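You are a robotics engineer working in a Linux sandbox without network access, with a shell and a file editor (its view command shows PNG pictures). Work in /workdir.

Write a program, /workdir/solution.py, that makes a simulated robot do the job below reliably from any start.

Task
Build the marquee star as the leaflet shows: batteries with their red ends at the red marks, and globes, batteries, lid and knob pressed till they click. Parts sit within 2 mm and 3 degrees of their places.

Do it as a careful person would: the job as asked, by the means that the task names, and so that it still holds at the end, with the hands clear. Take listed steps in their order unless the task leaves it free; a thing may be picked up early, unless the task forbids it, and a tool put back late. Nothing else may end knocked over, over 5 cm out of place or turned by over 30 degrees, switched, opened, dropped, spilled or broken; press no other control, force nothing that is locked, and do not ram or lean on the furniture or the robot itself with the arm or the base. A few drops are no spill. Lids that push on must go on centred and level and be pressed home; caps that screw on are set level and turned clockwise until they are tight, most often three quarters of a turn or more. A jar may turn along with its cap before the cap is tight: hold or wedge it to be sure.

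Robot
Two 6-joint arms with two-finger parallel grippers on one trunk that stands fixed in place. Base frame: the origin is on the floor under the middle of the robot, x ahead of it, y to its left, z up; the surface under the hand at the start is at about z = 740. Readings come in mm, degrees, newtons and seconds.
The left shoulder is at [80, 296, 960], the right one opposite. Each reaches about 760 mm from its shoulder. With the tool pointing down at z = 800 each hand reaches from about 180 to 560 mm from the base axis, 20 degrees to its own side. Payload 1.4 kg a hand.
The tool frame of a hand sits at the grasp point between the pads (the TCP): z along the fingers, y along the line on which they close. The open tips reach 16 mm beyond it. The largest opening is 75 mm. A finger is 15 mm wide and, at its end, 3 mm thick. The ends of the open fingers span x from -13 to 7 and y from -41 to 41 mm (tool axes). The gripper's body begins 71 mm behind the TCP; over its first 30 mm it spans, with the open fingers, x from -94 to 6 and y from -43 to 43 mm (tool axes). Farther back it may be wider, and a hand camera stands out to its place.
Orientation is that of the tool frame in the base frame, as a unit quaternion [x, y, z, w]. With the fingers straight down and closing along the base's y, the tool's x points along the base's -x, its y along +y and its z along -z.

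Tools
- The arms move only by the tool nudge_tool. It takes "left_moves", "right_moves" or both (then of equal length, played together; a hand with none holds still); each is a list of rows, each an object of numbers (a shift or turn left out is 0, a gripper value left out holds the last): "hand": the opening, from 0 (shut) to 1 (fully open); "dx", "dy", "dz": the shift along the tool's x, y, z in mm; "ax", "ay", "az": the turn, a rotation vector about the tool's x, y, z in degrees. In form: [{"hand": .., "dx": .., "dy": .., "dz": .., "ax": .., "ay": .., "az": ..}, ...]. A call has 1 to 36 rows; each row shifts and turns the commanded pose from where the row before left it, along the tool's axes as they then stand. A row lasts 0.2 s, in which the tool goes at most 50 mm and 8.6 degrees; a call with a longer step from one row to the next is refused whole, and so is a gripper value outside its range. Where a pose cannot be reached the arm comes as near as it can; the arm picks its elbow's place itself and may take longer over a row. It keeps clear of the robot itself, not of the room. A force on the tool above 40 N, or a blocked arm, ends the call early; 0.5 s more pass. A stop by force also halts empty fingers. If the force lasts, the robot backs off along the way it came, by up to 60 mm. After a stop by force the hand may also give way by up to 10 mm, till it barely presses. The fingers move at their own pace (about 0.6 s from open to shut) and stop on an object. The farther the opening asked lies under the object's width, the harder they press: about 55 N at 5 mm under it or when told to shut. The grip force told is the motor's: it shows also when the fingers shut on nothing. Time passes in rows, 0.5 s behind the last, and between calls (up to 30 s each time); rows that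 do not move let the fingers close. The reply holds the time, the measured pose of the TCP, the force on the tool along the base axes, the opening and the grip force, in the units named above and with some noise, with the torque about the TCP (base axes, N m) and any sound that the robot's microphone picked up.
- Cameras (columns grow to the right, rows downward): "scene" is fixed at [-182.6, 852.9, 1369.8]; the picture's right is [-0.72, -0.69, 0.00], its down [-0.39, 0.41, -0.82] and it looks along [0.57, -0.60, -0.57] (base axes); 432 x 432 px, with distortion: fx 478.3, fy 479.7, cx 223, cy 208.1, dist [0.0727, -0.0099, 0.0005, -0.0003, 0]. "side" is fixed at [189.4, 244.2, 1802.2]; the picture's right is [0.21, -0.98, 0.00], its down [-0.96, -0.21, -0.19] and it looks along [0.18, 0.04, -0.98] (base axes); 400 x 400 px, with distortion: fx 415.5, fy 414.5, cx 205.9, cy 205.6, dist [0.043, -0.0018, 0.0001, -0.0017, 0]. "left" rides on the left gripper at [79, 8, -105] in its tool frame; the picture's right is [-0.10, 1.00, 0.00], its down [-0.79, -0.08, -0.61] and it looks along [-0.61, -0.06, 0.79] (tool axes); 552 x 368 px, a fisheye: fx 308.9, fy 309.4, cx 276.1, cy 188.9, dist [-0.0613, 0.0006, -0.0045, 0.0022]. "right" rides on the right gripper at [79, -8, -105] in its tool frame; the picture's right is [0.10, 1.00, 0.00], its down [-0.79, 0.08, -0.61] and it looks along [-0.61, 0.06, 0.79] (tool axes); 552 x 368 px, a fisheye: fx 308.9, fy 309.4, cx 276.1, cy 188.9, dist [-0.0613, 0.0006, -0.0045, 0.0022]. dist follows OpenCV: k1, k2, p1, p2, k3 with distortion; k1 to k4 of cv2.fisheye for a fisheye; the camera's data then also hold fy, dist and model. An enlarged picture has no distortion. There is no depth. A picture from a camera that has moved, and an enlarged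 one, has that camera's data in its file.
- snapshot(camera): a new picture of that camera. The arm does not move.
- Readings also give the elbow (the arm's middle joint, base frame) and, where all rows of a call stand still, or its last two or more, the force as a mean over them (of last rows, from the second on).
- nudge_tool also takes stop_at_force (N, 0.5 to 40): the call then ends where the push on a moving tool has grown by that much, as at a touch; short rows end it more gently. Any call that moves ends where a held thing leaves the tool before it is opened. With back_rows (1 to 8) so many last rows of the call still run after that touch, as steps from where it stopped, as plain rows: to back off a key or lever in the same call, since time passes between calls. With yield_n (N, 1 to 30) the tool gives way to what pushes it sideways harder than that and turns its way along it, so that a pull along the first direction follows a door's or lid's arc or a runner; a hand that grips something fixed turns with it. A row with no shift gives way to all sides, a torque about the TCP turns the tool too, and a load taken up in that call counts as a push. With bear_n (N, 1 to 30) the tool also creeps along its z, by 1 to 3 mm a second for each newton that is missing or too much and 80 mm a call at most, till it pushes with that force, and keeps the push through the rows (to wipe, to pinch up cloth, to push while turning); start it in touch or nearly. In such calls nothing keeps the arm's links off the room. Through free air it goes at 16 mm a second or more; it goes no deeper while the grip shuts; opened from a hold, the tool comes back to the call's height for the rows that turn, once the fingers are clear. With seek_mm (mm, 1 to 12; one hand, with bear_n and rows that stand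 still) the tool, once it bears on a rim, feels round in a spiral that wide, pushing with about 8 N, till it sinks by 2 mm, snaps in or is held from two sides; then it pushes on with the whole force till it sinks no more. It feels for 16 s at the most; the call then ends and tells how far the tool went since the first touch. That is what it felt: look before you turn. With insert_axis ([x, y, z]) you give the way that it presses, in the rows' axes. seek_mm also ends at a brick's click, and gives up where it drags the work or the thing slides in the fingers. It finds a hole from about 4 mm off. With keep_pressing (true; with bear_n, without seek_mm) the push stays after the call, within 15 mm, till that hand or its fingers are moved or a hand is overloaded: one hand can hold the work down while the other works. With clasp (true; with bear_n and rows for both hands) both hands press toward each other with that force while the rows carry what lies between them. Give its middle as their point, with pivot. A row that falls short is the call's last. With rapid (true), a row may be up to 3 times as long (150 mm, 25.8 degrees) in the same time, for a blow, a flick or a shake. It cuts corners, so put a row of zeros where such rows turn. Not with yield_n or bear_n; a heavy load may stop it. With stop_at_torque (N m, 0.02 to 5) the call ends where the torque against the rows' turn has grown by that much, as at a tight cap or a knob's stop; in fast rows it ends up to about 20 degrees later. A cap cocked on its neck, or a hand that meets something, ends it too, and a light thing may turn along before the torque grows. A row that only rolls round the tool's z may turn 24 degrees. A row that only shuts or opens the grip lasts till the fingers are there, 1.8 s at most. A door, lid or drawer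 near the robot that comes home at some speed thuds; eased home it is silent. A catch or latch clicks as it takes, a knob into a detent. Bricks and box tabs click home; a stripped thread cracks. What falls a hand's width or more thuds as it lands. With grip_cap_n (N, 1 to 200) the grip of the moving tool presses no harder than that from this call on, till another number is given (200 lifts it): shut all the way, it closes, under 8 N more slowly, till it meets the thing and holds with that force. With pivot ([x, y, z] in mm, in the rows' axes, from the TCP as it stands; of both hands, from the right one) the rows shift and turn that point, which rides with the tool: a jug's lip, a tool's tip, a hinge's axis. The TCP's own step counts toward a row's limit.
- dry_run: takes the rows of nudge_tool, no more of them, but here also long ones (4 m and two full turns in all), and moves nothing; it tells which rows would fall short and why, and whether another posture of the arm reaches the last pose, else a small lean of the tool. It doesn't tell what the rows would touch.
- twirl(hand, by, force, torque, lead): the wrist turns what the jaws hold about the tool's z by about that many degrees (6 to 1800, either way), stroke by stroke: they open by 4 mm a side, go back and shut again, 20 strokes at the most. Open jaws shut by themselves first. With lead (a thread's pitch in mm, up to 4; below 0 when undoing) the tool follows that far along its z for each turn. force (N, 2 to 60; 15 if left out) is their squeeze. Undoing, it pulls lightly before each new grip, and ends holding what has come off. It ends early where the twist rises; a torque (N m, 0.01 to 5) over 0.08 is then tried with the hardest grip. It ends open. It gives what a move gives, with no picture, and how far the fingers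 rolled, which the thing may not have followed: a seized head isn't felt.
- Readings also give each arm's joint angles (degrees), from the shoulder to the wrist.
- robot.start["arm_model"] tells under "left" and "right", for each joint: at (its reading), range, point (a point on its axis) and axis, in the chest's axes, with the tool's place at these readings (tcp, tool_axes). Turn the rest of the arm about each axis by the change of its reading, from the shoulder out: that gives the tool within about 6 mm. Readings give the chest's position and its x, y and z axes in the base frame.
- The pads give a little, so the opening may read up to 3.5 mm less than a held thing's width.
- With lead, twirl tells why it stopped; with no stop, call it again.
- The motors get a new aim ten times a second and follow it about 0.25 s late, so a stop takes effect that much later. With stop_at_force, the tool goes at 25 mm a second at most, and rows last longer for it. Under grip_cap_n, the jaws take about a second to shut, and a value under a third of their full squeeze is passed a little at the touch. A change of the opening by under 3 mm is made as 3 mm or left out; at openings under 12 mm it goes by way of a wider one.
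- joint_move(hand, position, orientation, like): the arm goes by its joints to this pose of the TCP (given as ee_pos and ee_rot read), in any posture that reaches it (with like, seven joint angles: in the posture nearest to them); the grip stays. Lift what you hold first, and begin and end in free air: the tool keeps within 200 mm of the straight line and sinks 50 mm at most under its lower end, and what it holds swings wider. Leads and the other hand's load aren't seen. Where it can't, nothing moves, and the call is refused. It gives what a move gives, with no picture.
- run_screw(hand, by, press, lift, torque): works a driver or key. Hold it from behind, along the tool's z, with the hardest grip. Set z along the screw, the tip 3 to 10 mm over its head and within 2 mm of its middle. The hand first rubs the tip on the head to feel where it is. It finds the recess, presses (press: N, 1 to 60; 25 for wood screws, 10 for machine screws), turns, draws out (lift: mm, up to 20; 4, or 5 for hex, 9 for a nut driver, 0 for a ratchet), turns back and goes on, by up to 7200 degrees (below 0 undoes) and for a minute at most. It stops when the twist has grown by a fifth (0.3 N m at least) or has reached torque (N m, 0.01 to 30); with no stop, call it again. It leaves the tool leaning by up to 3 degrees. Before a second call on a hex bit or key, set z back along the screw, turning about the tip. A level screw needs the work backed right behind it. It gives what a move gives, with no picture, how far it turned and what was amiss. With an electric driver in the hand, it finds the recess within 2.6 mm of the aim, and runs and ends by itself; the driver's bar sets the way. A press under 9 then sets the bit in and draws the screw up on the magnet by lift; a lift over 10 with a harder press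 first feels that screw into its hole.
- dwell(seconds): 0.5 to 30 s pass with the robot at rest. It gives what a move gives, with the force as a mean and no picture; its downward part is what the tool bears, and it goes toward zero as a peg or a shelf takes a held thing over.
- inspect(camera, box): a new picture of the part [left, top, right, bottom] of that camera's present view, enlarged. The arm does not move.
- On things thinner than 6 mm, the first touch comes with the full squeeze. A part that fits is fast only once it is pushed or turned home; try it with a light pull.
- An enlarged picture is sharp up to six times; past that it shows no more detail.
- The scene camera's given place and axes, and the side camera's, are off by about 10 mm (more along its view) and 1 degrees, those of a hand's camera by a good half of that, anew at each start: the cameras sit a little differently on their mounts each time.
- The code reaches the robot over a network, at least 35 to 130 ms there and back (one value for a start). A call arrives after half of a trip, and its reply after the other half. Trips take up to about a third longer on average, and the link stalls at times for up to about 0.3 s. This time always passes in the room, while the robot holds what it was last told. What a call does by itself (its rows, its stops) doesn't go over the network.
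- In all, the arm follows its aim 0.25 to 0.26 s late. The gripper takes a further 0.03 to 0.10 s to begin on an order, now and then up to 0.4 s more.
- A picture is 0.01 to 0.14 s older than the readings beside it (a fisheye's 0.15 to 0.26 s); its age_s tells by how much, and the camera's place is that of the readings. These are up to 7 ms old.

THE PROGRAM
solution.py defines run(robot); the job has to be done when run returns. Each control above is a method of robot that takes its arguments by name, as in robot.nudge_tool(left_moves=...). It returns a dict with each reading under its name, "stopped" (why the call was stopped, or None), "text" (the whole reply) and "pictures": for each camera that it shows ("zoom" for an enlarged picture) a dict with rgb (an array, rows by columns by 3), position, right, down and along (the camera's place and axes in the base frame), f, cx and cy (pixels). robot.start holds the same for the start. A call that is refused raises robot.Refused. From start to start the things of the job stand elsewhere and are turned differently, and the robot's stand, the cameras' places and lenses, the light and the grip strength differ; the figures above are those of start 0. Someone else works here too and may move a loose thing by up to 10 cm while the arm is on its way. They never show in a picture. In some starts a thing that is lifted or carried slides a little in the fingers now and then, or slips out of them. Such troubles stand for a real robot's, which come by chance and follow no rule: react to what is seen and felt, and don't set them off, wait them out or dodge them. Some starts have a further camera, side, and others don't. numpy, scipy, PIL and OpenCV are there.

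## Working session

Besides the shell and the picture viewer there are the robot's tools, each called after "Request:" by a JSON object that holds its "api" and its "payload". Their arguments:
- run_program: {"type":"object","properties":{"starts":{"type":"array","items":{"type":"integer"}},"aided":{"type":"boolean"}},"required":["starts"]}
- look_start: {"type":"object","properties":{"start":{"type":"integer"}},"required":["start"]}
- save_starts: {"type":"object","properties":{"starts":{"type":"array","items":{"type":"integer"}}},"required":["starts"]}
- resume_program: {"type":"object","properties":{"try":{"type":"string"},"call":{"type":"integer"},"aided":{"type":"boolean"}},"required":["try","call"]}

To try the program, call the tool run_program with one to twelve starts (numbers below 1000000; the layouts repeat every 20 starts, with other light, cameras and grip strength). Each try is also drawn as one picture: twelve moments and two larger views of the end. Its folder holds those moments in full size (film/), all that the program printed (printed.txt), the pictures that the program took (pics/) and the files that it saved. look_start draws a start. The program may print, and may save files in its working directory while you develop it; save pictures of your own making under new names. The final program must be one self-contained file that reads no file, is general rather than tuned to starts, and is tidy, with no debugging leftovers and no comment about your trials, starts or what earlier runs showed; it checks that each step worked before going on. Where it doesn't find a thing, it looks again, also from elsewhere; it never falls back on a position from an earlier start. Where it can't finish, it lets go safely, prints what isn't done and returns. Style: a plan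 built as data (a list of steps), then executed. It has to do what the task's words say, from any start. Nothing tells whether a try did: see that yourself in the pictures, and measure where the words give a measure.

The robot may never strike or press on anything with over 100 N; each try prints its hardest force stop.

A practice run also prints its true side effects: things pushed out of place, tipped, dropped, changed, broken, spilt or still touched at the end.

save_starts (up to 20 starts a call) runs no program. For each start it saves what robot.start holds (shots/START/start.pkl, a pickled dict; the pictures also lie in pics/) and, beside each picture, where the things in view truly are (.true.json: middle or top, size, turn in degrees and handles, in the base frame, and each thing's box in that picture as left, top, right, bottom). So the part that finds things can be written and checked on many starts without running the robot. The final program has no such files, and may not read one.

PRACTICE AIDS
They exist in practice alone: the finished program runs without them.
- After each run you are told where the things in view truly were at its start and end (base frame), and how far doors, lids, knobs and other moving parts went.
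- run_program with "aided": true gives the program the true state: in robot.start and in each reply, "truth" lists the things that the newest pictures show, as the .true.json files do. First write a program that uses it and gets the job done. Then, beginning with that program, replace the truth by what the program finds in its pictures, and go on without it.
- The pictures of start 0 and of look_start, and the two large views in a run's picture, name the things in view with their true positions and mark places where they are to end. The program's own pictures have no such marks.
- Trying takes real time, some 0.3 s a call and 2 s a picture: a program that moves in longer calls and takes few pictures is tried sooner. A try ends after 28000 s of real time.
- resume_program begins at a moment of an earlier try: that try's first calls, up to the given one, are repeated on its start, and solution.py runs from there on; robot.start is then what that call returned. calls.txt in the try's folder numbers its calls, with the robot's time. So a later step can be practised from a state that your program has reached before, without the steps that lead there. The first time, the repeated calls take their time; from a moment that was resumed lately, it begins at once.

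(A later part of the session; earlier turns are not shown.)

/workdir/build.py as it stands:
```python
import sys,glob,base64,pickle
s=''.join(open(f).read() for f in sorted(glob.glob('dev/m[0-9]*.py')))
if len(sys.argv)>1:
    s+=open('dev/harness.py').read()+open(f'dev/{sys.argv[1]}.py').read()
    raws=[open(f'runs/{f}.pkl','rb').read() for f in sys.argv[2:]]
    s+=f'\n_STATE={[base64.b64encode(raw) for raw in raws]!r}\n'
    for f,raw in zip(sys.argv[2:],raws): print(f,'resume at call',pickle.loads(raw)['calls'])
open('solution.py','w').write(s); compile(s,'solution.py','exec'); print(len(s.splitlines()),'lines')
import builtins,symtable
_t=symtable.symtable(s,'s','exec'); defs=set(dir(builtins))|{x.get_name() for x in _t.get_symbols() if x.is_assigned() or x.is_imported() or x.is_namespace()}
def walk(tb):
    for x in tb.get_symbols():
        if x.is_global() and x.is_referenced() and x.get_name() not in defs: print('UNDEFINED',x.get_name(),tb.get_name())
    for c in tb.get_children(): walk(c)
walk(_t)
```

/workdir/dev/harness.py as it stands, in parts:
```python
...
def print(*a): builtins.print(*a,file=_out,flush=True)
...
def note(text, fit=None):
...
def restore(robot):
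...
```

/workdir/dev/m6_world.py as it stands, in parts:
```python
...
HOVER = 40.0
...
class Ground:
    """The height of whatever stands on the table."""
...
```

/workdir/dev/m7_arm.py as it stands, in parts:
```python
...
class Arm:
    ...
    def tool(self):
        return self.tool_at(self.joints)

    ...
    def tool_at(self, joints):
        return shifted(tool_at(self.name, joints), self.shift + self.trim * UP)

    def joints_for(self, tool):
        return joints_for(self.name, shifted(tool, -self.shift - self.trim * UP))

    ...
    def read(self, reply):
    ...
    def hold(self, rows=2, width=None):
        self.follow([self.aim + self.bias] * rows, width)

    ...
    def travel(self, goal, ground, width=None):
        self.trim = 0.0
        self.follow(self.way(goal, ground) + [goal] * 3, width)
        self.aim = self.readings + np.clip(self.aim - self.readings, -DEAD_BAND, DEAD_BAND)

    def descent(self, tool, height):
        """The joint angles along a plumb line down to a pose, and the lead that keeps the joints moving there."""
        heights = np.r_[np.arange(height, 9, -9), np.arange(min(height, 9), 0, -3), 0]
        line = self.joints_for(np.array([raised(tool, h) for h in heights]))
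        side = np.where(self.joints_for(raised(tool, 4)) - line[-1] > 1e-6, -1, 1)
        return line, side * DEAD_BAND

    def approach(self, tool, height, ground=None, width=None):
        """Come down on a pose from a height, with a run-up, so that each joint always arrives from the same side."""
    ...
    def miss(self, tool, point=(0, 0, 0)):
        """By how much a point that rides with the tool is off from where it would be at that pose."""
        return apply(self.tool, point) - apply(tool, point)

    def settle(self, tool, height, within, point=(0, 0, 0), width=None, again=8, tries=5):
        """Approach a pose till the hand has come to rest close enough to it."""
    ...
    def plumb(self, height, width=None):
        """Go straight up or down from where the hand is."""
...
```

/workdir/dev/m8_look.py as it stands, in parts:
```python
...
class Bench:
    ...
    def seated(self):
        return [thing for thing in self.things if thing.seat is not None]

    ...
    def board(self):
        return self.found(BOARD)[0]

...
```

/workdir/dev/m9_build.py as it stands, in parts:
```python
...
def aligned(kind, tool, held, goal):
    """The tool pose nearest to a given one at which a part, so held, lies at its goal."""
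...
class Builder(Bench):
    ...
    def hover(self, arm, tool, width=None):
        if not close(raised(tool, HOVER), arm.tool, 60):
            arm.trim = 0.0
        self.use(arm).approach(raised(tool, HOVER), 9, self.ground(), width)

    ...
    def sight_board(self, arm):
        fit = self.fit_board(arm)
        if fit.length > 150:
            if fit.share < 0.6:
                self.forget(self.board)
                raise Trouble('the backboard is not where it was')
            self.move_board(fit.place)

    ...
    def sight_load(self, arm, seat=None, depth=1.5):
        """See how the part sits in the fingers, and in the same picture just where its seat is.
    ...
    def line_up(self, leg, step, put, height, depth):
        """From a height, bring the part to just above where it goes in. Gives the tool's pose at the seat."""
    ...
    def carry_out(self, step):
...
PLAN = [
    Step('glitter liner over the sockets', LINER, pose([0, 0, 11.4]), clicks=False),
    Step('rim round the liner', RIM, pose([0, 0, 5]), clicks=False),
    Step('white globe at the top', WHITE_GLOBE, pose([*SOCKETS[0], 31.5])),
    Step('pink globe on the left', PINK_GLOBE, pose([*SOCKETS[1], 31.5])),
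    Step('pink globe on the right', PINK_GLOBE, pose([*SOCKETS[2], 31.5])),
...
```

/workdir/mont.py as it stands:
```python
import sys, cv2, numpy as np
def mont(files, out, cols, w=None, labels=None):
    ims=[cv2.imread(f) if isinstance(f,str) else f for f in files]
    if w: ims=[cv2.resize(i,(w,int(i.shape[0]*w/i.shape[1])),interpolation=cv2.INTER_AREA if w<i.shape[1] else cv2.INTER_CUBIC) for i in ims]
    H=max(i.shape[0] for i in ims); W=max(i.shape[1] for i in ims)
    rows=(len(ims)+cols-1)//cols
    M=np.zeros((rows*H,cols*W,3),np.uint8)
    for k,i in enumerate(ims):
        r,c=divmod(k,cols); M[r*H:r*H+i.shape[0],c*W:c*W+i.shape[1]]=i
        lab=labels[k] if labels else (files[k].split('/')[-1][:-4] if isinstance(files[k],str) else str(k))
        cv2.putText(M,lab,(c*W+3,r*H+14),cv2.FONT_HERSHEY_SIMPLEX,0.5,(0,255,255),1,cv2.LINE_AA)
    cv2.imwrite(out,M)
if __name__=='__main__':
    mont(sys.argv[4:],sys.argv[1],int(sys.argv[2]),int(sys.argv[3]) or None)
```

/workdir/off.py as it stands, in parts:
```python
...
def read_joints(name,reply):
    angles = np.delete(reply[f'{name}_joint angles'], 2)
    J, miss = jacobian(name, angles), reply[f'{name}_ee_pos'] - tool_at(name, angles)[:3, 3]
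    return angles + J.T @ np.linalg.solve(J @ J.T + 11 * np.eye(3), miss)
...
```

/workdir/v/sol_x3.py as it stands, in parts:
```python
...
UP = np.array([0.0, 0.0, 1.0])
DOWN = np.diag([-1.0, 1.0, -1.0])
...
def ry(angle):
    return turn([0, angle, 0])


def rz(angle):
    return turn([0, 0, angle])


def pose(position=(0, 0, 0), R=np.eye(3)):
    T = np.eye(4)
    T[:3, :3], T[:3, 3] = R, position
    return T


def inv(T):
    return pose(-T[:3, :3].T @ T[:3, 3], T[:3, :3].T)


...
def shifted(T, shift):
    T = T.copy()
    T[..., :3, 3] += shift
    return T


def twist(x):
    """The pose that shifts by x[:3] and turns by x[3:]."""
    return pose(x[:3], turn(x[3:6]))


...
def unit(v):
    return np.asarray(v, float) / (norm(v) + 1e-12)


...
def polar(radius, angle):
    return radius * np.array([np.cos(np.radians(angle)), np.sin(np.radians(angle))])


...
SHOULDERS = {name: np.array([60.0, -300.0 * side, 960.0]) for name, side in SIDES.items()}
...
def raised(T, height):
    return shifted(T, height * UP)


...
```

```bash
cd /workdir && cat > dev/x5.py <<'E'
class Done(Exception): pass
def probe(self, leg, step):
    arm, put, kind = leg.arm, leg.put, step.kind
    self.hover(arm, put); self.sight_board(arm)
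    put, foot = self.line_up(leg, step, put, HOVER, 1.5)
    r = unit((put[:3,3]-SHOULDERS[arm.name])*[1,1,0]); M=np.array([r,np.cross(UP,r),UP])
    note(f'joints {arm.joints} rates {arm.joints_for(raised(put,-1))-arm.joints_for(put)}')
    for mode in ('free','freefast','step','fast'):
      for off in ((0,0) if 'free' in mode else (-2.5,-1.2,0,1.2)):
        up = 30 if 'free' in mode else 0
        if not up: self.sight_board(arm); self.sight_load(arm, None, 0.3); put = aligned(kind, put, inv(arm.load[1]), self.board.place @ step.seat)
        goal = shifted(put, off*r+up*UP)
        arm.settle(raised(goal, kind.entry+4), 8, 0.6, foot)
        ref = raised(put, up); out=[M@arm.miss(ref,foot)]; c=arm.clicks
        if 'fast' in mode:
            arm.plumb(-9); out.append(M@arm.miss(ref,foot))
            if up or out[-1][2]<6: arm.plumb(-4); out.append(M@arm.miss(ref,foot))
        else:
            for k in range(5):
                arm.plumb(-2.5); out.append(M@arm.miss(ref,foot))
        note(f'PROBE {mode} {off} '+' '.join('[%.1f %.1f %.1f]'%tuple(o) for o in out)+f' force {M@arm.force}')
        if arm.clicks>c: raise Done()
        arm.plumb(kind.entry+14-arm.miss(ref,foot)[2])
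    raise Done()
def main(robot):
    b=restore(robot); Builder.insert=probe
    try: b.carry_out(PLAN[2] if b.seated() else PLAN[11])
    except Done: pass
E
python3 build.py x5 022_start6/c2 022_start4/c0 022_start2/c2
```

```text
022_start6/c2 resume at call 123
022_start4/c0 resume at call 103
022_start2/c2 resume at call 121
1900 lines
```

Request:
{"api": "resume_program", "payload": {"try": "runs/022_start6", "call": 123, "aided": true}}

```text
start 6: the program ran to its end; ended at 489 s after 124 calls; force stops 0; side effects: ms globe0 is still touched; picture: runs/023_start6/film.png
truly, at the start (base frame, mm): star backboard middle [511.0, 83.0, 751.0], turned -85.0 degrees; glitter liner middle [450.0, 387.0, 781.0], turned -72.0 degrees; star rim middle [437.0, 365.0, 759.0], turned 71.0 degrees; white globe middle [561.0, -114.0, 761.0], turned -79.0 degrees; pink globe middle [545.0, -189.0, 758.0], turned 29.0 degrees; white globe middle [616.0, -233.0, 759.0], turned -134.0 degrees; white globe middle [514.0, -135.0, 758.0], turned 57.0 degrees; pink globe middle [495.0, -291.0, 758.0], turned 141.0 degrees; battery middle [373.0, -160.0, 760.0], turned -79.0 degrees; battery middle [416.0, -152.0, 760.0], turned -79.0 degrees; battery middle [459.0, -143.0, 760.0], turned -79.0 degrees; battery lid middle [406.0, -263.0, 755.0], turned 87.0 degrees; dimmer knob middle [465.0, -239.0, 754.0], turned -115.0 degrees; globe tray middle [481.0, -200.0, 749.0], turned -79.0 degrees; star tray middle [461.0, 377.0, 753.0], turned -91.0 degrees
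truly, at the end (base frame, mm): star backboard middle [511.0, 83.0, 751.0], turned -85.0 degrees; glitter liner middle [540.0, 77.0, 760.0], turned -157.0 degrees; star rim middle [538.0, 96.0, 758.0], turned -13.0 degrees; white globe middle [592.0, 91.0, 787.0], turned -121.0 degrees; pink globe middle [545.0, -189.0, 758.0], turned 29.0 degrees; white globe middle [616.0, -233.0, 759.0], turned -134.0 degrees; white globe middle [514.0, -135.0, 758.0], turned 57.0 degrees; pink globe middle [495.0, -291.0, 758.0], turned 141.0 degrees; battery middle [373.0, -160.0, 760.0], turned -79.0 degrees; battery middle [416.0, -152.0, 760.0], turned -79.0 degrees; battery middle [459.0, -143.0, 760.0], turned -79.0 degrees; battery lid middle [405.0, -263.0, 755.0], turned 87.0 degrees; dimmer knob middle [465.0, -239.0, 754.0], turned -115.0 degrees; marquee leaflet middle [790.0, 89.0, 873.0], turned -89.0 degrees; star tray middle [461.0, 377.0, 753.0], turned -91.0 degrees; globe tray middle [481.0, -200.0, 749.0], turned -79.0 degrees
```

Request:
{"api": "resume_program", "payload": {"try": "runs/022_start4", "call": 103, "aided": true}}

```text
start 4: the program ran to its end; ended at 426 s after 111 calls; force stops 0; side effects: ms knob is still touched; picture: runs/024_start4/film.png
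truly, at the start (base frame, mm): star backboard middle [446.0, 240.0, 751.0], turned -90.0 degrees; glitter liner middle [436.0, 532.0, 775.0], turned -101.0 degrees; star rim middle [436.0, 532.0, 759.0], turned -101.0 degrees; white globe middle [492.0, 0.0, 758.0], turned -103.0 degrees; pink globe middle [547.0, -9.0, 758.0], turned -163.0 degrees; white globe middle [535.0, -163.0, 758.0], turned 102.0 degrees; white globe middle [471.0, -38.0, 761.0], turned -88.0 degrees; pink globe middle [473.0, -108.0, 761.0], turned -88.0 degrees; battery middle [331.0, -17.0, 760.0], turned -88.0 degrees; battery middle [375.0, -15.0, 760.0], turned -88.0 degrees; battery middle [419.0, -14.0, 760.0], turned -88.0 degrees; battery lid middle [355.0, -131.0, 755.0], turned -88.0 degrees; dimmer knob middle [450.0, -151.0, 754.0], turned -88.0 degrees; globe tray middle [432.0, -74.0, 749.0], turned -88.0 degrees; marquee leaflet middle [737.0, 241.0, 873.0], turned -94.0 degrees; star tray middle [431.0, 533.0, 753.0], turned -101.0 degrees
truly, at the end (base frame, mm): star backboard middle [446.0, 240.0, 751.0], turned -89.0 degrees; glitter liner middle [436.0, 532.0, 775.0], turned -101.0 degrees; star rim middle [436.0, 532.0, 759.0], turned -101.0 degrees; white globe middle [492.0, 0.0, 758.0], turned -103.0 degrees; pink globe middle [547.0, -9.0, 758.0], turned -163.0 degrees; white globe middle [535.0, -163.0, 758.0], turned 102.0 degrees; white globe middle [471.0, -38.0, 761.0], turned -88.0 degrees; pink globe middle [473.0, -108.0, 761.0], turned -88.0 degrees; battery middle [331.0, -17.0, 760.0], turned -88.0 degrees; battery middle [375.0, -15.0, 760.0], turned -88.0 degrees; battery middle [419.0, -14.0, 760.0], turned -88.0 degrees; battery lid middle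 [355.0, -131.0, 755.0], turned -88.0 degrees; dimmer knob middle [346.0, 196.0, 778.0], turned -8.0 degrees; globe tray middle [432.0, -74.0, 749.0], turned -88.0 degrees; star tray middle [431.0, 533.0, 753.0], turned -101.0 degrees; marquee leaflet middle [737.0, 241.0, 873.0], turned -94.0 degrees
```

```bash
cd /workdir; grep -h "LEG\|PROBE\|joints\|snap\|Error" runs/023_start6/out.txt runs/024_start4/out.txt | cut -c1-220
```

```text
 123    0.0 LEG white globe at the top: left cost 6.7 last True w 24.6 take [ 554.34 -111.05  771.62] z [ 0.58 -0.41 -0.71] put [587.4   98.81 778.79] z [ 0.18 -0.69 -0.7 ]
 139  295.5 joints [ 13.42  58.55  66.83  28.25  50.21 -51.94] rates [ 0.    0.11  0.03 -0.14  0.    0.  ]
 146  308.8 PROBE free 0 [0.0 -0.2 12.7] [0.6 -0.3 10.2] [0.0 -0.5 6.9] [-0.1 -1.6 4.4] [0.3 -1.2 1.9] [0.7 -1.1 -0.6] force [ 0.67 -0.06  1.5 ]
 156  328.6 PROBE free 0 [0.2 1.0 11.3] [0.7 0.2 10.3] [0.6 0.4 8.9] [1.1 0.3 8.6] [1.9 0.2 7.6] [1.9 0.1 6.8] force [-1.37  0.22  0.6 ]
 161  338.9 PROBE freefast 0 [-0.2 -0.0 12.0] [0.3 -0.5 3.2] [0.8 -0.6 -1.3] force [0.06 0.67 2.  ]
 169  357.6 PROBE freefast 0 [0.2 -0.1 13.5] [1.0 0.3 5.9] [-0.1 -0.7 -0.0] force [-1.96  0.64  1.1 ]
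 180  375.1 PROBE step -2.5 [-1.9 -0.2 12.2] [-1.2 0.1 11.1] [-2.3 -0.3 7.6] [-2.0 -0.8 5.8] [-1.5 -0.6 5.3] [-1.1 -0.7 5.2] force [-0.02  1.71  1.4 ]
 193  398.2 PROBE step -1.2 [-1.8 -0.8 11.8] [-1.3 -0.9 10.5] [-0.9 -0.7 10.5] [-1.5 -0.7 7.8] [-0.7 -1.0 5.7] [-0.3 -0.6 4.9] force [-0.65  0.29  0.9 ]
 204  415.9 PROBE step 0 [0.7 -0.3 11.3] [1.6 -0.7 11.3] [1.1 -0.7 8.8] [1.4 -0.6 7.7] [1.6 -0.6 6.4] [1.2 -0.7 5.6] force [-1.82 -0.27  2.  ]
 216  436.1 PROBE step 1.2 [1.5 -0.4 12.6] [0.9 -0.6 10.7] [0.1 -0.6 7.2] [-0.2 -0.8 4.9] [-1.0 -1.3 1.9] [-0.4 -1.5 0.3] force [0.05 0.98 1.8 ]
 224  449.9 PROBE fast -2.5 [-2.0 -0.3 11.6] [-0.5 -0.6 4.2] [-0.5 -0.5 -0.3] force [-2.85 -0.67  1.4 ]
 230  458.2 PROBE fast -1.2 [-1.2 -0.4 12.9] [0.3 -1.2 4.7] [-1.0 -1.4 -0.2] force [-2.4   1.22  0.7 ]
 239  474.5 PROBE fast 0 [0.1 0.0 12.1] [0.0 -0.5 3.7] [0.2 -1.1 2.0] force [0.09 0.89 1.5 ]
 246  486.9 PROBE fast 1.2 [1.0 -0.1 12.7] [3.4 -0.2 6.1] force [-0.2   0.24  2.6 ]
 103    0.0 LEG dimmer knob: right cost 3.5 last True w 18 take [ 443.2  -149.13  765.25] z [ 0.38 -0.14 -0.92] put [342.46 189.71 773.08] z [ 0.2   0.35 -0.91]
 114  248.8 joints [61.41 65.37 48.9  41.48 90.78  1.22] rates [ 0.    0.08  0.07 -0.15  0.    0.  ]
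 120  259.2 PROBE free 0 [0.3 -0.1 11.9] [-1.3 -0.1 6.4] [-2.1 0.7 2.4] [-2.4 0.5 0.9] [-3.4 0.5 -2.5] [-4.4 0.6 -7.2] force [1.41 0.35 0.1 ]
 127  271.3 PROBE free 0 [0.1 0.1 13.5] [-1.5 0.5 8.4] [-3.3 0.5 3.9] [-4.7 0.7 -0.8] [-6.6 0.6 -7.4] [-7.2 0.5 -10.2] force [ 0.64  0.48 -0.1 ]
 135  290.6 PROBE freefast 0 [-0.1 0.2 13.3] [0.5 -0.3 5.7] [-0.3 0.6 1.5] force [-1.4  -0.57  0.7 ]
 140  301.1 PROBE freefast 0 [-0.2 -0.6 11.9] [1.5 0.4 6.1] [1.6 0.2 2.1] force [-1.84 -0.82  0.7 ]
 150  316.3 PROBE step -2.5 [-2.5 0.6 13.9] [-3.6 0.9 10.9] [-3.0 1.1 8.1] [-2.6 1.2 7.0] [-2.0 1.3 7.0] [-2.1 1.1 7.1] force [-2.72 -1.09  1.9 ]
 161  334.0 PROBE step -1.2 [-0.9 0.5 11.5] [-1.4 0.8 9.3] [-1.0 0.5 6.3] [-1.0 0.8 4.1] [-0.7 1.1 3.0] [-1.3 0.9 0.8] force [-0.26 -0.96  0.7 ]
 173  354.6 PROBE step 0 [-0.6 -0.3 12.1] [0.5 -0.2 11.4] [-0.9 0.4 4.3] [-0.6 0.8 0.4] [-0.3 0.7 0.3] [-0.1 0.7 0.3] force [-1.64 -1.17  2.7 ]
 183  369.4 PROBE step 1.2 [0.9 0.0 13.2] [1.4 0.0 11.8] [0.8 0.7 8.6] [1.4 0.6 7.5] [1.8 0.6 7.5] [2.0 0.7 7.3] force [-2.23 -0.12  2.1 ]
 190  381.5 PROBE fast -2.5 [-2.6 -0.8 13.0] [-1.8 0.1 6.9] force [-0.38 -0.33  1.5 ]
 198  396.5 PROBE fast -1.2 [-0.7 -0.1 12.3] [0.8 0.4 7.3] force [0.74 0.31 0.6 ]
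 205  408.7 PROBE fast 0 [0.5 0.3 13.5] [1.1 0.5 8.1] force [ 0.   -0.81  0.7 ]
 213  423.7 PROBE fast 1.2 [0.3 -0.0 11.9] [2.4 1.0 7.4] force [ 0.91 -0.17  1.3 ]
```

```bash
cd /workdir && cat > tj.py <<'E'
exec(open('off.py').read())
run,hand,lo,hi=sys.argv[1],sys.argv[2],int(sys.argv[3]),int(sys.argv[4])
L=[x for x in pickle.load(open(f'runs/{run}/log.pkl','rb')) if x[0]!='fit']
base=int(sys.argv[5]); C=None
for n,(name,kw,r) in enumerate(L,base+1):
    if name!='nudge_tool' or f'{hand}_moves' not in kw or n<lo or n>hi: continue
    q=read_joints(hand,r)
    if C is None: C=tool_at(hand,q); prev=q; pa=q; continue
    for row in kw[f'{hand}_moves']: C=C@twist([row.get(k,0) for k in('dx','dy','dz','ax','ay','az')])
    a=joints_for(hand,C)
    print(n,'%2d'%len(kw[f'{hand}_moves']),'dAim',(a-pa)[:4].round(2),'dq',(q-prev)[:4].round(2),'lag',(a-q)[:5].round(2),'q',q[1:4].round(2),'F',r[hand+'_wrist_force']); prev=q; pa=a
E
python3 tj.py 024_start4 right 113 175 103
```

```text
115 12 dAim [-0.18 -1.79 -3.52  5.11] dq [-0.09 -1.92 -3.11  4.7 ] lag [-0.09  0.14 -0.41  0.42 -0.25] q [62.69 45.49 43.9 ] F [-0.6, -1.1, -0.6]
116  4 dAim [ 0.    0.12  0.45 -0.59] dq [ 0.    0.03  1.12 -0.89] lag [-0.09  0.22 -1.08  0.71 -0.25] q [62.72 46.62 43.01] F [1.1, 0.4, 0.9]
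117  4 dAim [ 0.    0.03  1.14 -0.89] dq [ 0.08  0.04  0.8  -0.77] lag [-0.16  0.2  -0.75  0.58 -0.26] q [62.77 47.42 42.24] F [-1.0, -3.2, 0.9]
118  4 dAim [ 0.    0.04  0.81 -0.77] dq [-0.01  0.01  0.31 -0.29] lag [-0.15  0.23 -0.25  0.11 -0.26] q [62.78 47.73 41.95] F [-0.4, -1.5, 0.8]
119  4 dAim [ 0.    0.01  0.31 -0.3 ] dq [ 0.   -0.    0.77 -0.64] lag [-0.15  0.24 -0.7   0.45 -0.26] q [62.78 48.49 41.31] F [0.1, -1.1, 1.4]
120  4 dAim [ 0.   -0.01  0.77 -0.64] dq [ 0.01 -0.07  1.2  -1.11] lag [-0.16  0.31 -1.13  0.92 -0.25] q [62.7  49.7  40.19] F [0.4, 1.4, 0.1]
121  9 dAim [-0.03 -2.77 -4.34  5.71] dq [-0.05 -0.92 -4.53  5.78] lag [-0.14 -1.54 -0.94  0.86 -0.26] q [61.78 45.17 45.97] F [-1.3, -4.3, -1.5]
122 10 dAim [-0.01  2.54  0.77 -2.35] dq [-0.07  0.8   0.14 -1.76] lag [-0.09  0.2  -0.31  0.27 -0.2 ] q [62.59 45.31 44.21] F [0.8, -0.8, 1.0]
123  4 dAim [ 0.    0.08  0.38 -0.47] dq [ 0.03 -0.05  1.2  -0.92] lag [-0.12  0.32 -1.13  0.72 -0.19] q [62.54 46.51 43.29] F [1.0, 0.5, 0.1]
124  4 dAim [ 0.   -0.06  1.21 -0.93] dq [ 0.   -0.01  0.99 -0.7 ] lag [-0.12  0.28 -0.92  0.5  -0.18] q [62.53 47.5  42.59] F [-0.1, 0.1, 0.5]
125  4 dAim [ 0.   -0.02  1.   -0.7 ] dq [ 0.02  0.07  0.91 -0.77] lag [-0.14  0.2  -0.82  0.56 -0.18] q [62.59 48.41 41.81] F [-0.3, -1.2, 0.1]
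126  4 dAim [ 0.    0.06  0.91 -0.78] dq [-0.01 -0.06  1.58 -1.34] lag [-0.13  0.32 -1.49  1.13 -0.18] q [62.53 49.99 40.47] F [0.6, 0.2, 0.8]
127  4 dAim [ 0.   -0.07  1.59 -1.35] dq [-0.01  0.03  0.59 -0.58] lag [-0.12  0.23 -0.48  0.36 -0.18] q [62.56 50.58 39.9 ] F [-0.1, 0.8, -0.1]
128  9 dAim [-0.03 -2.89 -5.23  6.75] dq [ 0.02 -1.37 -4.12  5.96] lag [-0.17 -1.3  -1.59  1.14 -0.29] q [61.19 46.46 45.86] F [-0.2, 0.1, -1.3]
129 10 dAim [ 0.01  2.91  0.15 -2.54] dq [-0.03  0.69  0.23 -2.36] lag [-0.13  0.92 -1.67  0.96 -0.01] q [61.88 46.69 43.5 ] F [-1.2, -1.5, -0.3]
130 11 dAim [-0.03  0.46 -0.84  0.42] dq [-0.12  0.72 -1.09  0.5 ] lag [-0.04  0.66 -1.42  0.88 -0.11] q [62.61 45.6  44.  ] F [0.2, 0.4, 0.5]
131 11 dAim [ 0.04  0.01 -0.16  0.11] dq [ 0.14  0.22 -0.99  0.7 ] lag [-0.14  0.45 -0.59  0.29 -0.11] q [62.83 44.61 44.7 ] F [0.0, 0.3, 0.2]
132 11 dAim [-0.04 -0.13  0.46 -0.33] dq [-0.07 -0.12  1.36 -1.03] lag [-0.12  0.43 -1.5   0.99  0.16] q [62.71 45.98 43.67] F [0.6, 1.0, 0.2]
133 11 dAim [-0.   -0.04 -0.4   0.31] dq [ 0.03 -0.25 -0.38  0.36] lag [-0.16  0.64 -1.52  0.95  0.02] q [62.46 45.6  44.02] F [0.4, 0.5, 0.7]
134  4 dAim [ 0.    0.26  1.52 -1.8 ] dq [-0.05  0.34  1.12 -1.6 ] lag [-0.1   0.56 -1.13  0.74  0.03] q [62.8  46.72 42.43] F [1.6, 3.4, 0.5]
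135  4 dAim [ 0.    0.13  0.39 -0.65] dq [ 0.08  0.46 -0.02 -0.11] lag [-0.18  0.23 -0.72  0.2   0.03] q [63.26 46.7  42.32] F [-0.2, -1.5, 0.7]
136  7 dAim [-0.   -1.58 -5.18  5.67] dq [-0.06 -0.07 -3.9   4.29] lag [-0.13 -1.27 -2.    1.58 -0.1 ] q [63.19 42.8  46.61] F [1.2, -0.3, -2.0]
137 10 dAim [-0.02  1.29  3.11 -3.13] dq [ 0.01 -0.38  2.81 -2.6 ] lag [-0.16  0.4  -1.69  1.06 -0.2 ] q [62.81 45.61 44.01] F [-0.2, -0.5, -0.7]
138 11 dAim [-0.01 -0.1  -0.18  0.11] dq [-0.03 -0.33  0.29 -0.3 ] lag [-0.14  0.62 -2.16  1.46 -0.23] q [62.48 45.9  43.71] F [0.1, -0.5, -0.2]
139  5 dAim [ 0.    0.26  1.65 -1.93] dq [ 0.09  0.12  1.2  -1.81] lag [-0.22  0.76 -1.7   1.34 -0.23] q [62.6 47.1 41.9] F [-0.1, 0.7, 1.0]
140  4 dAim [ 0.   -0.1   0.5  -0.88] dq [-0.03  0.08  0.77 -0.92] lag [-0.19  0.57 -1.98  1.38 -0.24] q [62.68 47.87 40.98] F [-0.2, -2.0, 0.7]
141  7 dAim [-0.02 -1.98 -4.19  4.69] dq [-0.05 -0.69 -3.27  3.83] lag [-0.16 -0.71 -2.9   2.23 -0.17] q [61.99 44.6  44.81] F [0.3, 0.0, -1.6]
144 11 dAim [-0.01  1.54  9.25 -9.37] dq [-0.05  0.51  7.11 -7.7 ] lag [-0.12  0.31 -0.75  0.56 -0.01] q [62.5  51.71 37.11] F [0.6, -1.0, 0.7]
145 11 dAim [ 0.01  0.01  0.4  -0.29] dq [ 0.11 -0.08  0.68 -0.43] lag [-0.22  0.4  -1.03  0.7  -0.2 ] q [62.42 52.39 36.68] F [-0.2, -0.1, -0.7]
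146  4 dAim [ 0.    0.12  0.26 -0.4 ] dq [0.02 0.3  0.01 0.01] lag [-0.25  0.22 -0.78  0.29 -0.19] q [62.72 52.4  36.69] F [0.1, -0.9, 0.2]
147  4 dAim [0.   0.3  0.01 0.01] dq [ 0.01  0.07  0.58 -0.9 ] lag [-0.26  0.46 -1.35  1.2  -0.19] q [62.79 52.98 35.79] F [-0.1, 0.2, -0.1]
148  4 dAim [ 0.    0.06  0.6  -0.91] dq [ 0.02  0.13  0.01 -0.21] lag [-0.27  0.38 -0.76  0.5  -0.21] q [62.92 52.99 35.58] F [-0.3, -1.0, 0.8]
149  4 dAim [ 0.    0.13  0.01 -0.21] dq [ 0.01  0.01  0.03 -0.18] lag [-0.28  0.5  -0.78  0.47 -0.21] q [62.93 53.02 35.4 ] F [1.6, 1.0, 3.2]
150  4 dAim [ 0.    0.01  0.03 -0.18] dq [-0.02  0.01 -0.03  0.06] lag [-0.26  0.51 -0.72  0.23 -0.22] q [62.94 52.98 35.46] F [-0.4, -2.9, 1.9]
151  6 dAim [-0.01 -2.49 -2.74  3.85] dq [-0.04 -0.71 -1.38  2.62] lag [-0.24 -1.27 -2.07  1.46 -0.22] q [62.22 51.6  38.09] F [-0.3, 0.1, -1.0]
154 10 dAim [-0.07  2.82 -0.   -0.98] dq [-0.02  0.87 -0.69 -0.37] lag [-0.28  0.68 -1.39  0.84 -0.17] q [63.09 50.91 37.72] F [0.1, -0.7, 0.5]
155 11 dAim [-0.06  0.18 -0.19  0.06] dq [-0.18  0.22 -0.18 -0.19] lag [-0.16  0.65 -1.4   1.1  -0.08] q [63.31 50.73 37.53] F [0.0, 0.3, 0.7]
156 11 dAim [ 0.05  0.04 -0.07  0.17] dq [ 0.07  0.36 -0.35  0.27] lag [-0.18  0.33 -1.13  1.    0.06] q [63.67 50.38 37.8 ] F [0.0, -1.0, 0.4]
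157  4 dAim [ 0.    0.28  0.16 -0.42] dq [ 0.02 -0.    0.51 -0.49] lag [-0.21  0.61 -1.47  1.06  0.07] q [63.67 50.89 37.31] F [-0.2, -0.6, 0.3]
158  4 dAim [-0.   -0.01  0.53 -0.5 ] dq [-0.02  0.06  0.63 -0.89] lag [-0.18  0.54 -1.57  1.46  0.07] q [63.72 51.52 36.41] F [0.6, 1.4, 1.1]
159  4 dAim [-0.    0.04  0.66 -0.91] dq [ 0.03  0.24  0.04 -0.24] lag [-0.21  0.34 -0.95  0.79  0.07] q [63.96 51.56 36.18] F [-0.3, -0.5, 0.5]
160  4 dAim [ 0.    0.23  0.05 -0.24] dq [ 0.03  0.12  0.02 -0.19] lag [-0.24  0.45 -0.93  0.73  0.08] q [64.09 51.58 35.99] F [0.2, 0.5, 0.3]
161  4 dAim [ 0.    0.12  0.03 -0.19] dq [-0.02  0.22  0.02 -0.09] lag [-0.22  0.35 -0.92  0.63  0.07] q [64.31 51.61 35.9 ] F [0.7, -0.7, 0.7]
162  7 dAim [-0.   -2.63 -3.4   4.78] dq [-0.01 -1.38 -1.27  3.02] lag [-0.22 -0.9  -3.05  2.39 -0.14] q [62.93 50.33 38.92] F [-0.1, -0.4, -1.1]
165 10 dAim [-0.03  2.03  1.67 -2.2 ] dq [ 0.04  0.77 -0.23 -0.62] lag [-0.29  0.35 -1.16  0.8  -0.2 ] q [63.7 50.1 38.3] F [-0.1, -0.6, 1.2]
166 11 dAim [-0.06 -0.06  0.04 -0.11] dq [-0.28 -0.48  0.79 -0.62] lag [-0.08  0.77 -1.91  1.31  0.15] q [63.23 50.9  37.68] F [0.7, -0.7, 1.2]
167 11 dAim [ 0.1   0.23 -0.44  0.26] dq [ 0.24  0.55 -0.73  0.39] lag [-0.21  0.46 -1.62  1.18  0.13] q [63.78 50.17 38.07] F [-0.3, -1.0, 0.7]
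168 11 dAim [-0.04 -0.1   0.01  0.02] dq [-0.01 -0.08  0.02  0.11] lag [-0.24  0.44 -1.63  1.1  -0.22] q [63.69 50.18 38.19] F [0.2, -2.0, 1.1]
169  4 dAim [ 0.    0.2   0.26 -0.39] dq [-0.    0.04  0.15 -0.47] lag [-0.24  0.6  -1.52  1.17 -0.22] q [63.73 50.33 37.72] F [-0.9, 0.0, 0.6]
170  4 dAim [ 0.    0.03  0.16 -0.47] dq [ 0.02  0.17  1.3  -1.38] lag [-0.26  0.47 -2.67  2.09 -0.11] q [63.9  51.63 36.34] F [1.7, 1.2, 0.5]
171  4 dAim [ 0.    0.13  1.38 -1.41] dq [ 0.08  0.23  0.48 -0.84] lag [-0.34  0.36 -1.77  1.51 -0.22] q [64.12 52.11 35.5 ] F [-1.2, -2.8, -0.2]
172  4 dAim [ 0.    0.21  0.51 -0.85] dq [-0.01 -0.05  0.16 -0.22] lag [-0.33  0.62 -1.42  0.88 -0.22] q [64.08 52.27 35.28] F [0.0, 0.4, 1.8]
173  4 dAim [-0.   -0.05  0.16 -0.23] dq [ 0.    0.03 -0.07  0.02] lag [-0.33  0.54 -1.19  0.63 -0.22] q [64.11 52.21 35.3 ] F [0.2, -2.0, 2.7]
174  7 dAim [-0.01 -2.88 -3.48  4.95] dq [ 0.02 -1.68 -1.12  2.96] lag [-0.36 -0.67 -3.55  2.62 -0.34] q [62.44 51.08 38.26] F [0.0, -0.4, -1.1]
```

```bash
cd /workdir && cat > dev/x6.py <<'E'
def main(robot):
    b=Builder(robot); arm=b.arms[1]; g=Ground([])
    def raw(d,n=1,hold=0):
        v=arm.tool[:3,:3].T@np.array(d,float)
        r=robot.nudge_tool(right_moves=[dict(dx=v[0],dy=v[1],dz=v[2])]*n+[{}]*hold); q=arm.readings; p=arm.tool[:3,3]; arm.read(r)
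        return arm.readings-q, arm.tool[:3,3]-p
    for name,q in (('far',[15,52,48,54,90,0]),('near',[15,25,95,60,90,0])):
        arm.travel(np.array(q,float),g); arm.approach(arm.tool,9); note(f'{name} {arm.tool[:3,3]}')
        for label,args,count in (('still',([0,0,0],2),4),('1mm',([0,0,-1],1,1),12),('3x1',([0,0,-1],3,1),6),('still',([0,0,0],2),3)):
            for k in range(count):
                dq,dp=raw(*args); note(f'{label} dq {dq[:5]} dp {dp}')
        arm.aim=arm.readings.copy(); arm.plumb(60)
E
python3 build.py x6
```

```text
1884 lines
```

Request:
{"api": "run_program", "payload": {"starts": [0], "aided": true}}

```text
start 0: the program ran to its end; ended at 73 s after 56 calls; force stops 0; side effects: none; picture: runs/025_start0/film.png
truly, at the start (base frame, mm): star backboard middle [445.0, 291.0, 751.0], turned -96.0 degrees; glitter liner middle [444.0, 577.0, 775.0], turned -83.0 degrees; star rim middle [445.0, 577.0, 759.0], turned -83.0 degrees; white globe middle [502.0, 121.0, 758.0], turned 145.0 degrees; pink globe middle [514.0, 41.0, 758.0], turned -167.0 degrees; white globe middle [557.0, -65.0, 758.0], turned -52.0 degrees; white globe middle [472.0, 50.0, 761.0], turned -89.0 degrees; pink globe middle [454.0, -2.0, 758.0], turned 62.0 degrees; battery middle [333.0, 72.0, 760.0], turned -89.0 degrees; battery middle [377.0, 73.0, 760.0], turned -89.0 degrees; battery middle [421.0, 74.0, 760.0], turned -89.0 degrees; battery lid middle [356.0, -42.0, 755.0], turned -89.0 degrees; dimmer knob middle [408.0, -34.0, 754.0], turned -69.0 degrees; globe tray middle [433.0, 14.0, 749.0], turned -89.0 degrees; star tray middle [439.0, 577.0, 753.0], turned -83.0 degrees; marquee leaflet middle [713.0, 282.0, 873.0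], turned -92.0 degrees
truly, at the end (base frame, mm): star backboard middle [445.0, 291.0, 751.0], turned -96.0 degrees; glitter liner middle [444.0, 577.0, 775.0], turned -83.0 degrees; star rim middle [445.0, 577.0, 759.0], turned -83.0 degrees; white globe middle [502.0, 121.0, 758.0], turned 145.0 degrees; pink globe middle [514.0, 41.0, 758.0], turned -167.0 degrees; white globe middle [557.0, -65.0, 758.0], turned -52.0 degrees; white globe middle [472.0, 50.0, 761.0], turned -89.0 degrees; pink globe middle [454.0, -2.0, 758.0], turned 62.0 degrees; battery middle [333.0, 72.0, 760.0], turned -89.0 degrees; battery middle [377.0, 73.0, 760.0], turned -89.0 degrees; battery middle [421.0, 74.0, 760.0], turned -89.0 degrees; battery lid middle [356.0, -42.0, 755.0], turned -89.0 degrees; dimmer knob middle [408.0, -34.0, 754.0], turned -69.0 degrees; globe tray middle [433.0, 14.0, 749.0], turned -89.0 degrees; folded teal t-shirt middle [630.0, -355.0, 771.0], turned -89.0 degrees; folded teal t-shirt middle [640.0, -351.0, 750.0], turned -91.0 degrees
```

```bash
cd /workdir && cut -c1-120 runs/025_start0/out.txt
```

```text
   2    5.7 far [ 588.38 -160.68  908.87]
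   3    6.7 still dq [ 0.    0.    0.01  0.01 -0.  ] dp [-0.08  0.   -0.1 ]
   4    7.7 still dq [ 0.   -0.03  0.03 -0.01  0.  ] dp [-0.06 -0.01  0.09]
   5    8.7 still dq [ 0.02 -0.    0.    0.    0.02] dp [-0.02  0.09 -0.  ]
   6    9.7 still dq [ 0.01 -0.    0.    0.01 -0.  ] dp [-0.07  0.09 -0.01]
   7   10.7 1mm dq [ 0.   -0.04  0.52 -0.35 -0.  ] dp [-0.47 -0.07 -2.05]
   8   11.7 1mm dq [ 0.   -0.01  0.58 -0.42 -0.  ] dp [-0.47 -0.12 -2.68]
   9   12.6 1mm dq [ 0.02  0.02  0.01 -0.1  -0.01] dp [ 0.29  0.28 -0.09]
  10   13.7 1mm dq [ 0.01 -0.04  0.08 -0.2  -0.  ] dp [0.51 0.2  0.14]
  11   14.7 1mm dq [ 0.02  0.01  0.01  0.   -0.01] dp [-0.09  0.18 -0.09]
  12   15.7 1mm dq [-0.01  0.01  0.68 -0.53  0.  ] dp [-0.41 -0.22 -3.26]
  13   16.7 1mm dq [-0.03 -0.09  0.12 -0.18  0.01] dp [ 0.43 -0.25  0.39]
  14   17.7 1mm dq [ 0.05  0.04  0.34 -0.18 -0.02] dp [-0.75  0.35 -2.04]
  15   18.7 1mm dq [ 0.01 -0.01  0.16 -0.24 -0.  ] dp [ 0.31  0.17 -0.51]
  16   19.6 1mm dq [ 0.01 -0.03  0.09 -0.19 -0.  ] dp [ 0.42  0.2  -0.05]
  17   20.6 1mm dq [-0.   -0.   -0.01 -0.01  0.  ] dp [ 0.08 -0.    0.1 ]
  18   21.6 1mm dq [ 0.05  0.02  0.03 -0.17  0.02] dp [ 0.44  0.57 -0.11]
  19   23.0 3x1 dq [-0.   -0.01  0.3  -0.49  0.  ] dp [ 0.8   0.2  -1.03]
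  20   24.4 3x1 dq [ 0.03 -0.03  1.09 -0.9  -0.01] dp [-0.71  0.16 -4.72]
  21   25.8 3x1 dq [ 0.02 -0.07  1.19 -1.03 -0.01] dp [-0.63  0.04 -4.83]
  22   27.2 3x1 dq [-0.04  0.01  0.75 -0.65  0.01] dp [-0.33 -0.53 -3.5 ]
  23   28.6 3x1 dq [ 0.04  0.01 -0.   -0.3  -0.01] dp [1.08 0.74 0.28]
  24   30.0 3x1 dq [-0.02  0.    1.01 -0.9   0.01] dp [-0.53 -0.38 -4.59]
  25   31.0 still dq [0. 0. 0. 0. 0.] dp [0. 0. 0.]
  26   32.0 still dq [0. 0. 0. 0. 0.] dp [0. 0. 0.]
  27   33.0 still dq [-0.   -0.03  0.06 -0.03 -0.  ] dp [-0.07 -0.02 -0.02]
  30   41.9 near [ 381.65 -214.53  885.96]
  31   42.8 still dq [ 0.   -0.    0.01  0.01 -0.  ] dp [-0.08  0.   -0.01]
  32   43.8 still dq [-0.    0.01  0.   -0.01 -0.  ] dp [-0.01 -0.   -0.08]
  33   44.8 still dq [ 0.01 -0.    0.01  0.01 -0.01] dp [-0.08  0.08 -0.01]
  34   45.8 still dq [-0.    0.01  0.   -0.01 -0.  ] dp [-0.01 -0.   -0.08]
  35   46.8 1mm dq [ 0.04 -0.02  0.21 -0.18  0.03] dp [-0.39  0.12 -0.75]
  36   47.8 1mm dq [ 0.01  0.15  0.09 -0.27 -0.  ] dp [ 0.44  0.19 -1.33]
  37   48.8 1mm dq [-0.01  0.14  0.11 -0.22  0.  ] dp [ 0.15 -0.   -1.31]
  38   49.8 1mm dq [ 0.    0.04 -0.01 -0.07 -0.  ] dp [ 0.26  0.11 -0.24]
  39   50.8 1mm dq [-0.06  0.14  0.22 -0.3  -0.02] dp [-0.08 -0.28 -1.74]
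  40   51.8 1mm dq [ 0.06  0.07  0.   -0.08  0.02] dp [ 0.12  0.29 -0.47]
  41   52.8 1mm dq [ 0.02  0.03 -0.01 -0.03 -0.01] dp [ 0.14  0.15 -0.13]
  42   53.8 1mm dq [ 0.02  0.21  0.09 -0.41 -0.01] dp [ 0.86  0.36 -1.79]
  43   54.8 1mm dq [ 0.    0.01  0.01  0.   -0.  ] dp [-0.09 -0.   -0.08]
  44   55.8 1mm dq [-0.02  0.    0.4  -0.4   0.01] dp [-0.52 -0.27 -1.69]
  45   56.8 1mm dq [ 0.02  0.09  0.37 -0.33 -0.01] dp [-0.84 -0.06 -2.  ]
  46   57.8 1mm dq [-0.04  0.18 -0.   -0.09  0.02] dp [ 0.2  -0.23 -1.05]
  47   59.2 3x1 dq [ 0.03  0.11  0.4  -0.61 -0.01] dp [ 0.08  0.24 -2.39]
  48   60.6 3x1 dq [-0.07  0.31  0.43 -0.67 -0.02] dp [-0.04 -0.35 -3.63]
  49   62.0 3x1 dq [ 0.03  0.44  0.3  -0.72  0.03] dp [ 0.51  0.21 -3.94]
  50   63.4 3x1 dq [ 0.04  0.16 -0.02 -0.28 -0.02] dp [ 0.92  0.53 -1.01]
  51   64.8 3x1 dq [-0.    0.32  0.41 -0.8   0.  ] dp [ 0.46  0.1  -3.69]
  52   66.2 3x1 dq [ 0.03  0.03  0.69 -0.63 -0.01] dp [-1.45 -0.17 -2.92]
  53   67.2 still dq [ 0.   -0.    0.01  0.01 -0.  ] dp [-0.08 -0.   -0.01]
  54   68.2 still dq [ 0.    0.01  0.01  0.   -0.  ] dp [-0.09 -0.   -0.08]
  55   69.2 still dq [ 0.    0.04 -0.03  0.01  0.  ] dp [ 0.03  0.01 -0.13]
real 72.6163272857666 cpu 0.958923385
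```

```bash
cd /workdir && cat > dev/x6.py <<'E'
def main(robot):
    b=Builder(robot); arm=b.arms[1]; g=Ground([])
    arm.hold(3,0)
    for name,tool in (('far',pose([520,-215,740+16*0.88+14],rz(10)@ry(-28)@DOWN)@pose([0,0,0])),('near',pose([420,-230,740+16+14],DOWN))):
        if name=='far': tool=pose([*(SHOULDERS['right'][:2]+polar(545,13)),740+16*0.88+18],rz(13)@ry(-22)@DOWN)
        note(f'{name} joints {arm.joints_for(tool)}')
        arm.approach(raised(tool,60),9,g); r=unit((tool[:3,3]-SHOULDERS['right'])*[1,1,0]); M=np.array([r,np.cross(UP,r),UP])
        for k in range(14):
            arm.approach(tool,12 if k else 60); p=arm.tool; q=arm.readings
            if k%2==0 or k>7:
                rep=robot.nudge_tool(right_moves=[{}]*(2 if k<8 else 1),bear_n=1 if k<8 else 3,insert_axis=(-p[2,:3]).tolist()); arm.read(rep); mode='bear'
                arm.aim=arm.readings+arm.descent(arm.tool,9)[1]
            else: arm.plumb(-10); mode='plumb'
            note(f'{mode} start {M@(p[:3,3]-tool[:3,3])} moved {M@(arm.tool[:3,3]-p[:3,3])} dq {arm.readings-q} F {M@arm.force}')
            arm.plumb(20)
        arm.plumb(60)
E
python3 build.py x6
```

```text
1888 lines
```

Request:
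{"api": "run_program", "payload": {"starts": [0]}}

```text
start 0: the program ran to its end; ended at 184 s after 89 calls; force stops 0; side effects: none; picture: runs/026_start0/film.png
truly, at the start (base frame, mm): star backboard middle [445.0, 291.0, 751.0], turned -96.0 degrees; glitter liner middle [444.0, 577.0, 775.0], turned -83.0 degrees; star rim middle [445.0, 577.0, 759.0], turned -83.0 degrees; white globe middle [502.0, 121.0, 758.0], turned 145.0 degrees; pink globe middle [514.0, 41.0, 758.0], turned -167.0 degrees; white globe middle [557.0, -65.0, 758.0], turned -52.0 degrees; white globe middle [472.0, 50.0, 761.0], turned -89.0 degrees; pink globe middle [454.0, -2.0, 758.0], turned 62.0 degrees; battery middle [333.0, 72.0, 760.0], turned -89.0 degrees; battery middle [377.0, 73.0, 760.0], turned -89.0 degrees; battery middle [421.0, 74.0, 760.0], turned -89.0 degrees; battery lid middle [356.0, -42.0, 755.0], turned -89.0 degrees; dimmer knob middle [408.0, -34.0, 754.0], turned -69.0 degrees; globe tray middle [433.0, 14.0, 749.0], turned -89.0 degrees; star tray middle [439.0, 577.0, 753.0], turned -83.0 degrees; marquee leaflet middle [713.0, 282.0, 873.0], turned -92.0 degrees
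truly, at the end (base frame, mm): star backboard middle [445.0, 291.0, 751.0], turned -96.0 degrees; glitter liner middle [444.0, 577.0, 775.0], turned -83.0 degrees; star rim middle [445.0, 577.0, 759.0], turned -83.0 degrees; white globe middle [502.0, 121.0, 758.0], turned 145.0 degrees; pink globe middle [514.0, 41.0, 758.0], turned -167.0 degrees; white globe middle [557.0, -65.0, 758.0], turned -52.0 degrees; white globe middle [472.0, 50.0, 761.0], turned -89.0 degrees; pink globe middle [454.0, -2.0, 758.0], turned 62.0 degrees; battery middle [333.0, 72.0, 760.0], turned -89.0 degrees; battery middle [377.0, 73.0, 760.0], turned -89.0 degrees; battery middle [421.0, 74.0, 760.0], turned -89.0 degrees; battery lid middle [356.0, -42.0, 755.0], turned -89.0 degrees; dimmer knob middle [408.0, -34.0, 754.0], turned -69.0 degrees; folded teal t-shirt middle [630.0, -355.0, 771.0], turned -89.0 degrees; folded teal t-shirt middle [640.0, -351.0, 750.0], turned -91.0 degrees; globe tray middle [433.0, 14.0, 749.0], turned -89.0 degrees
```

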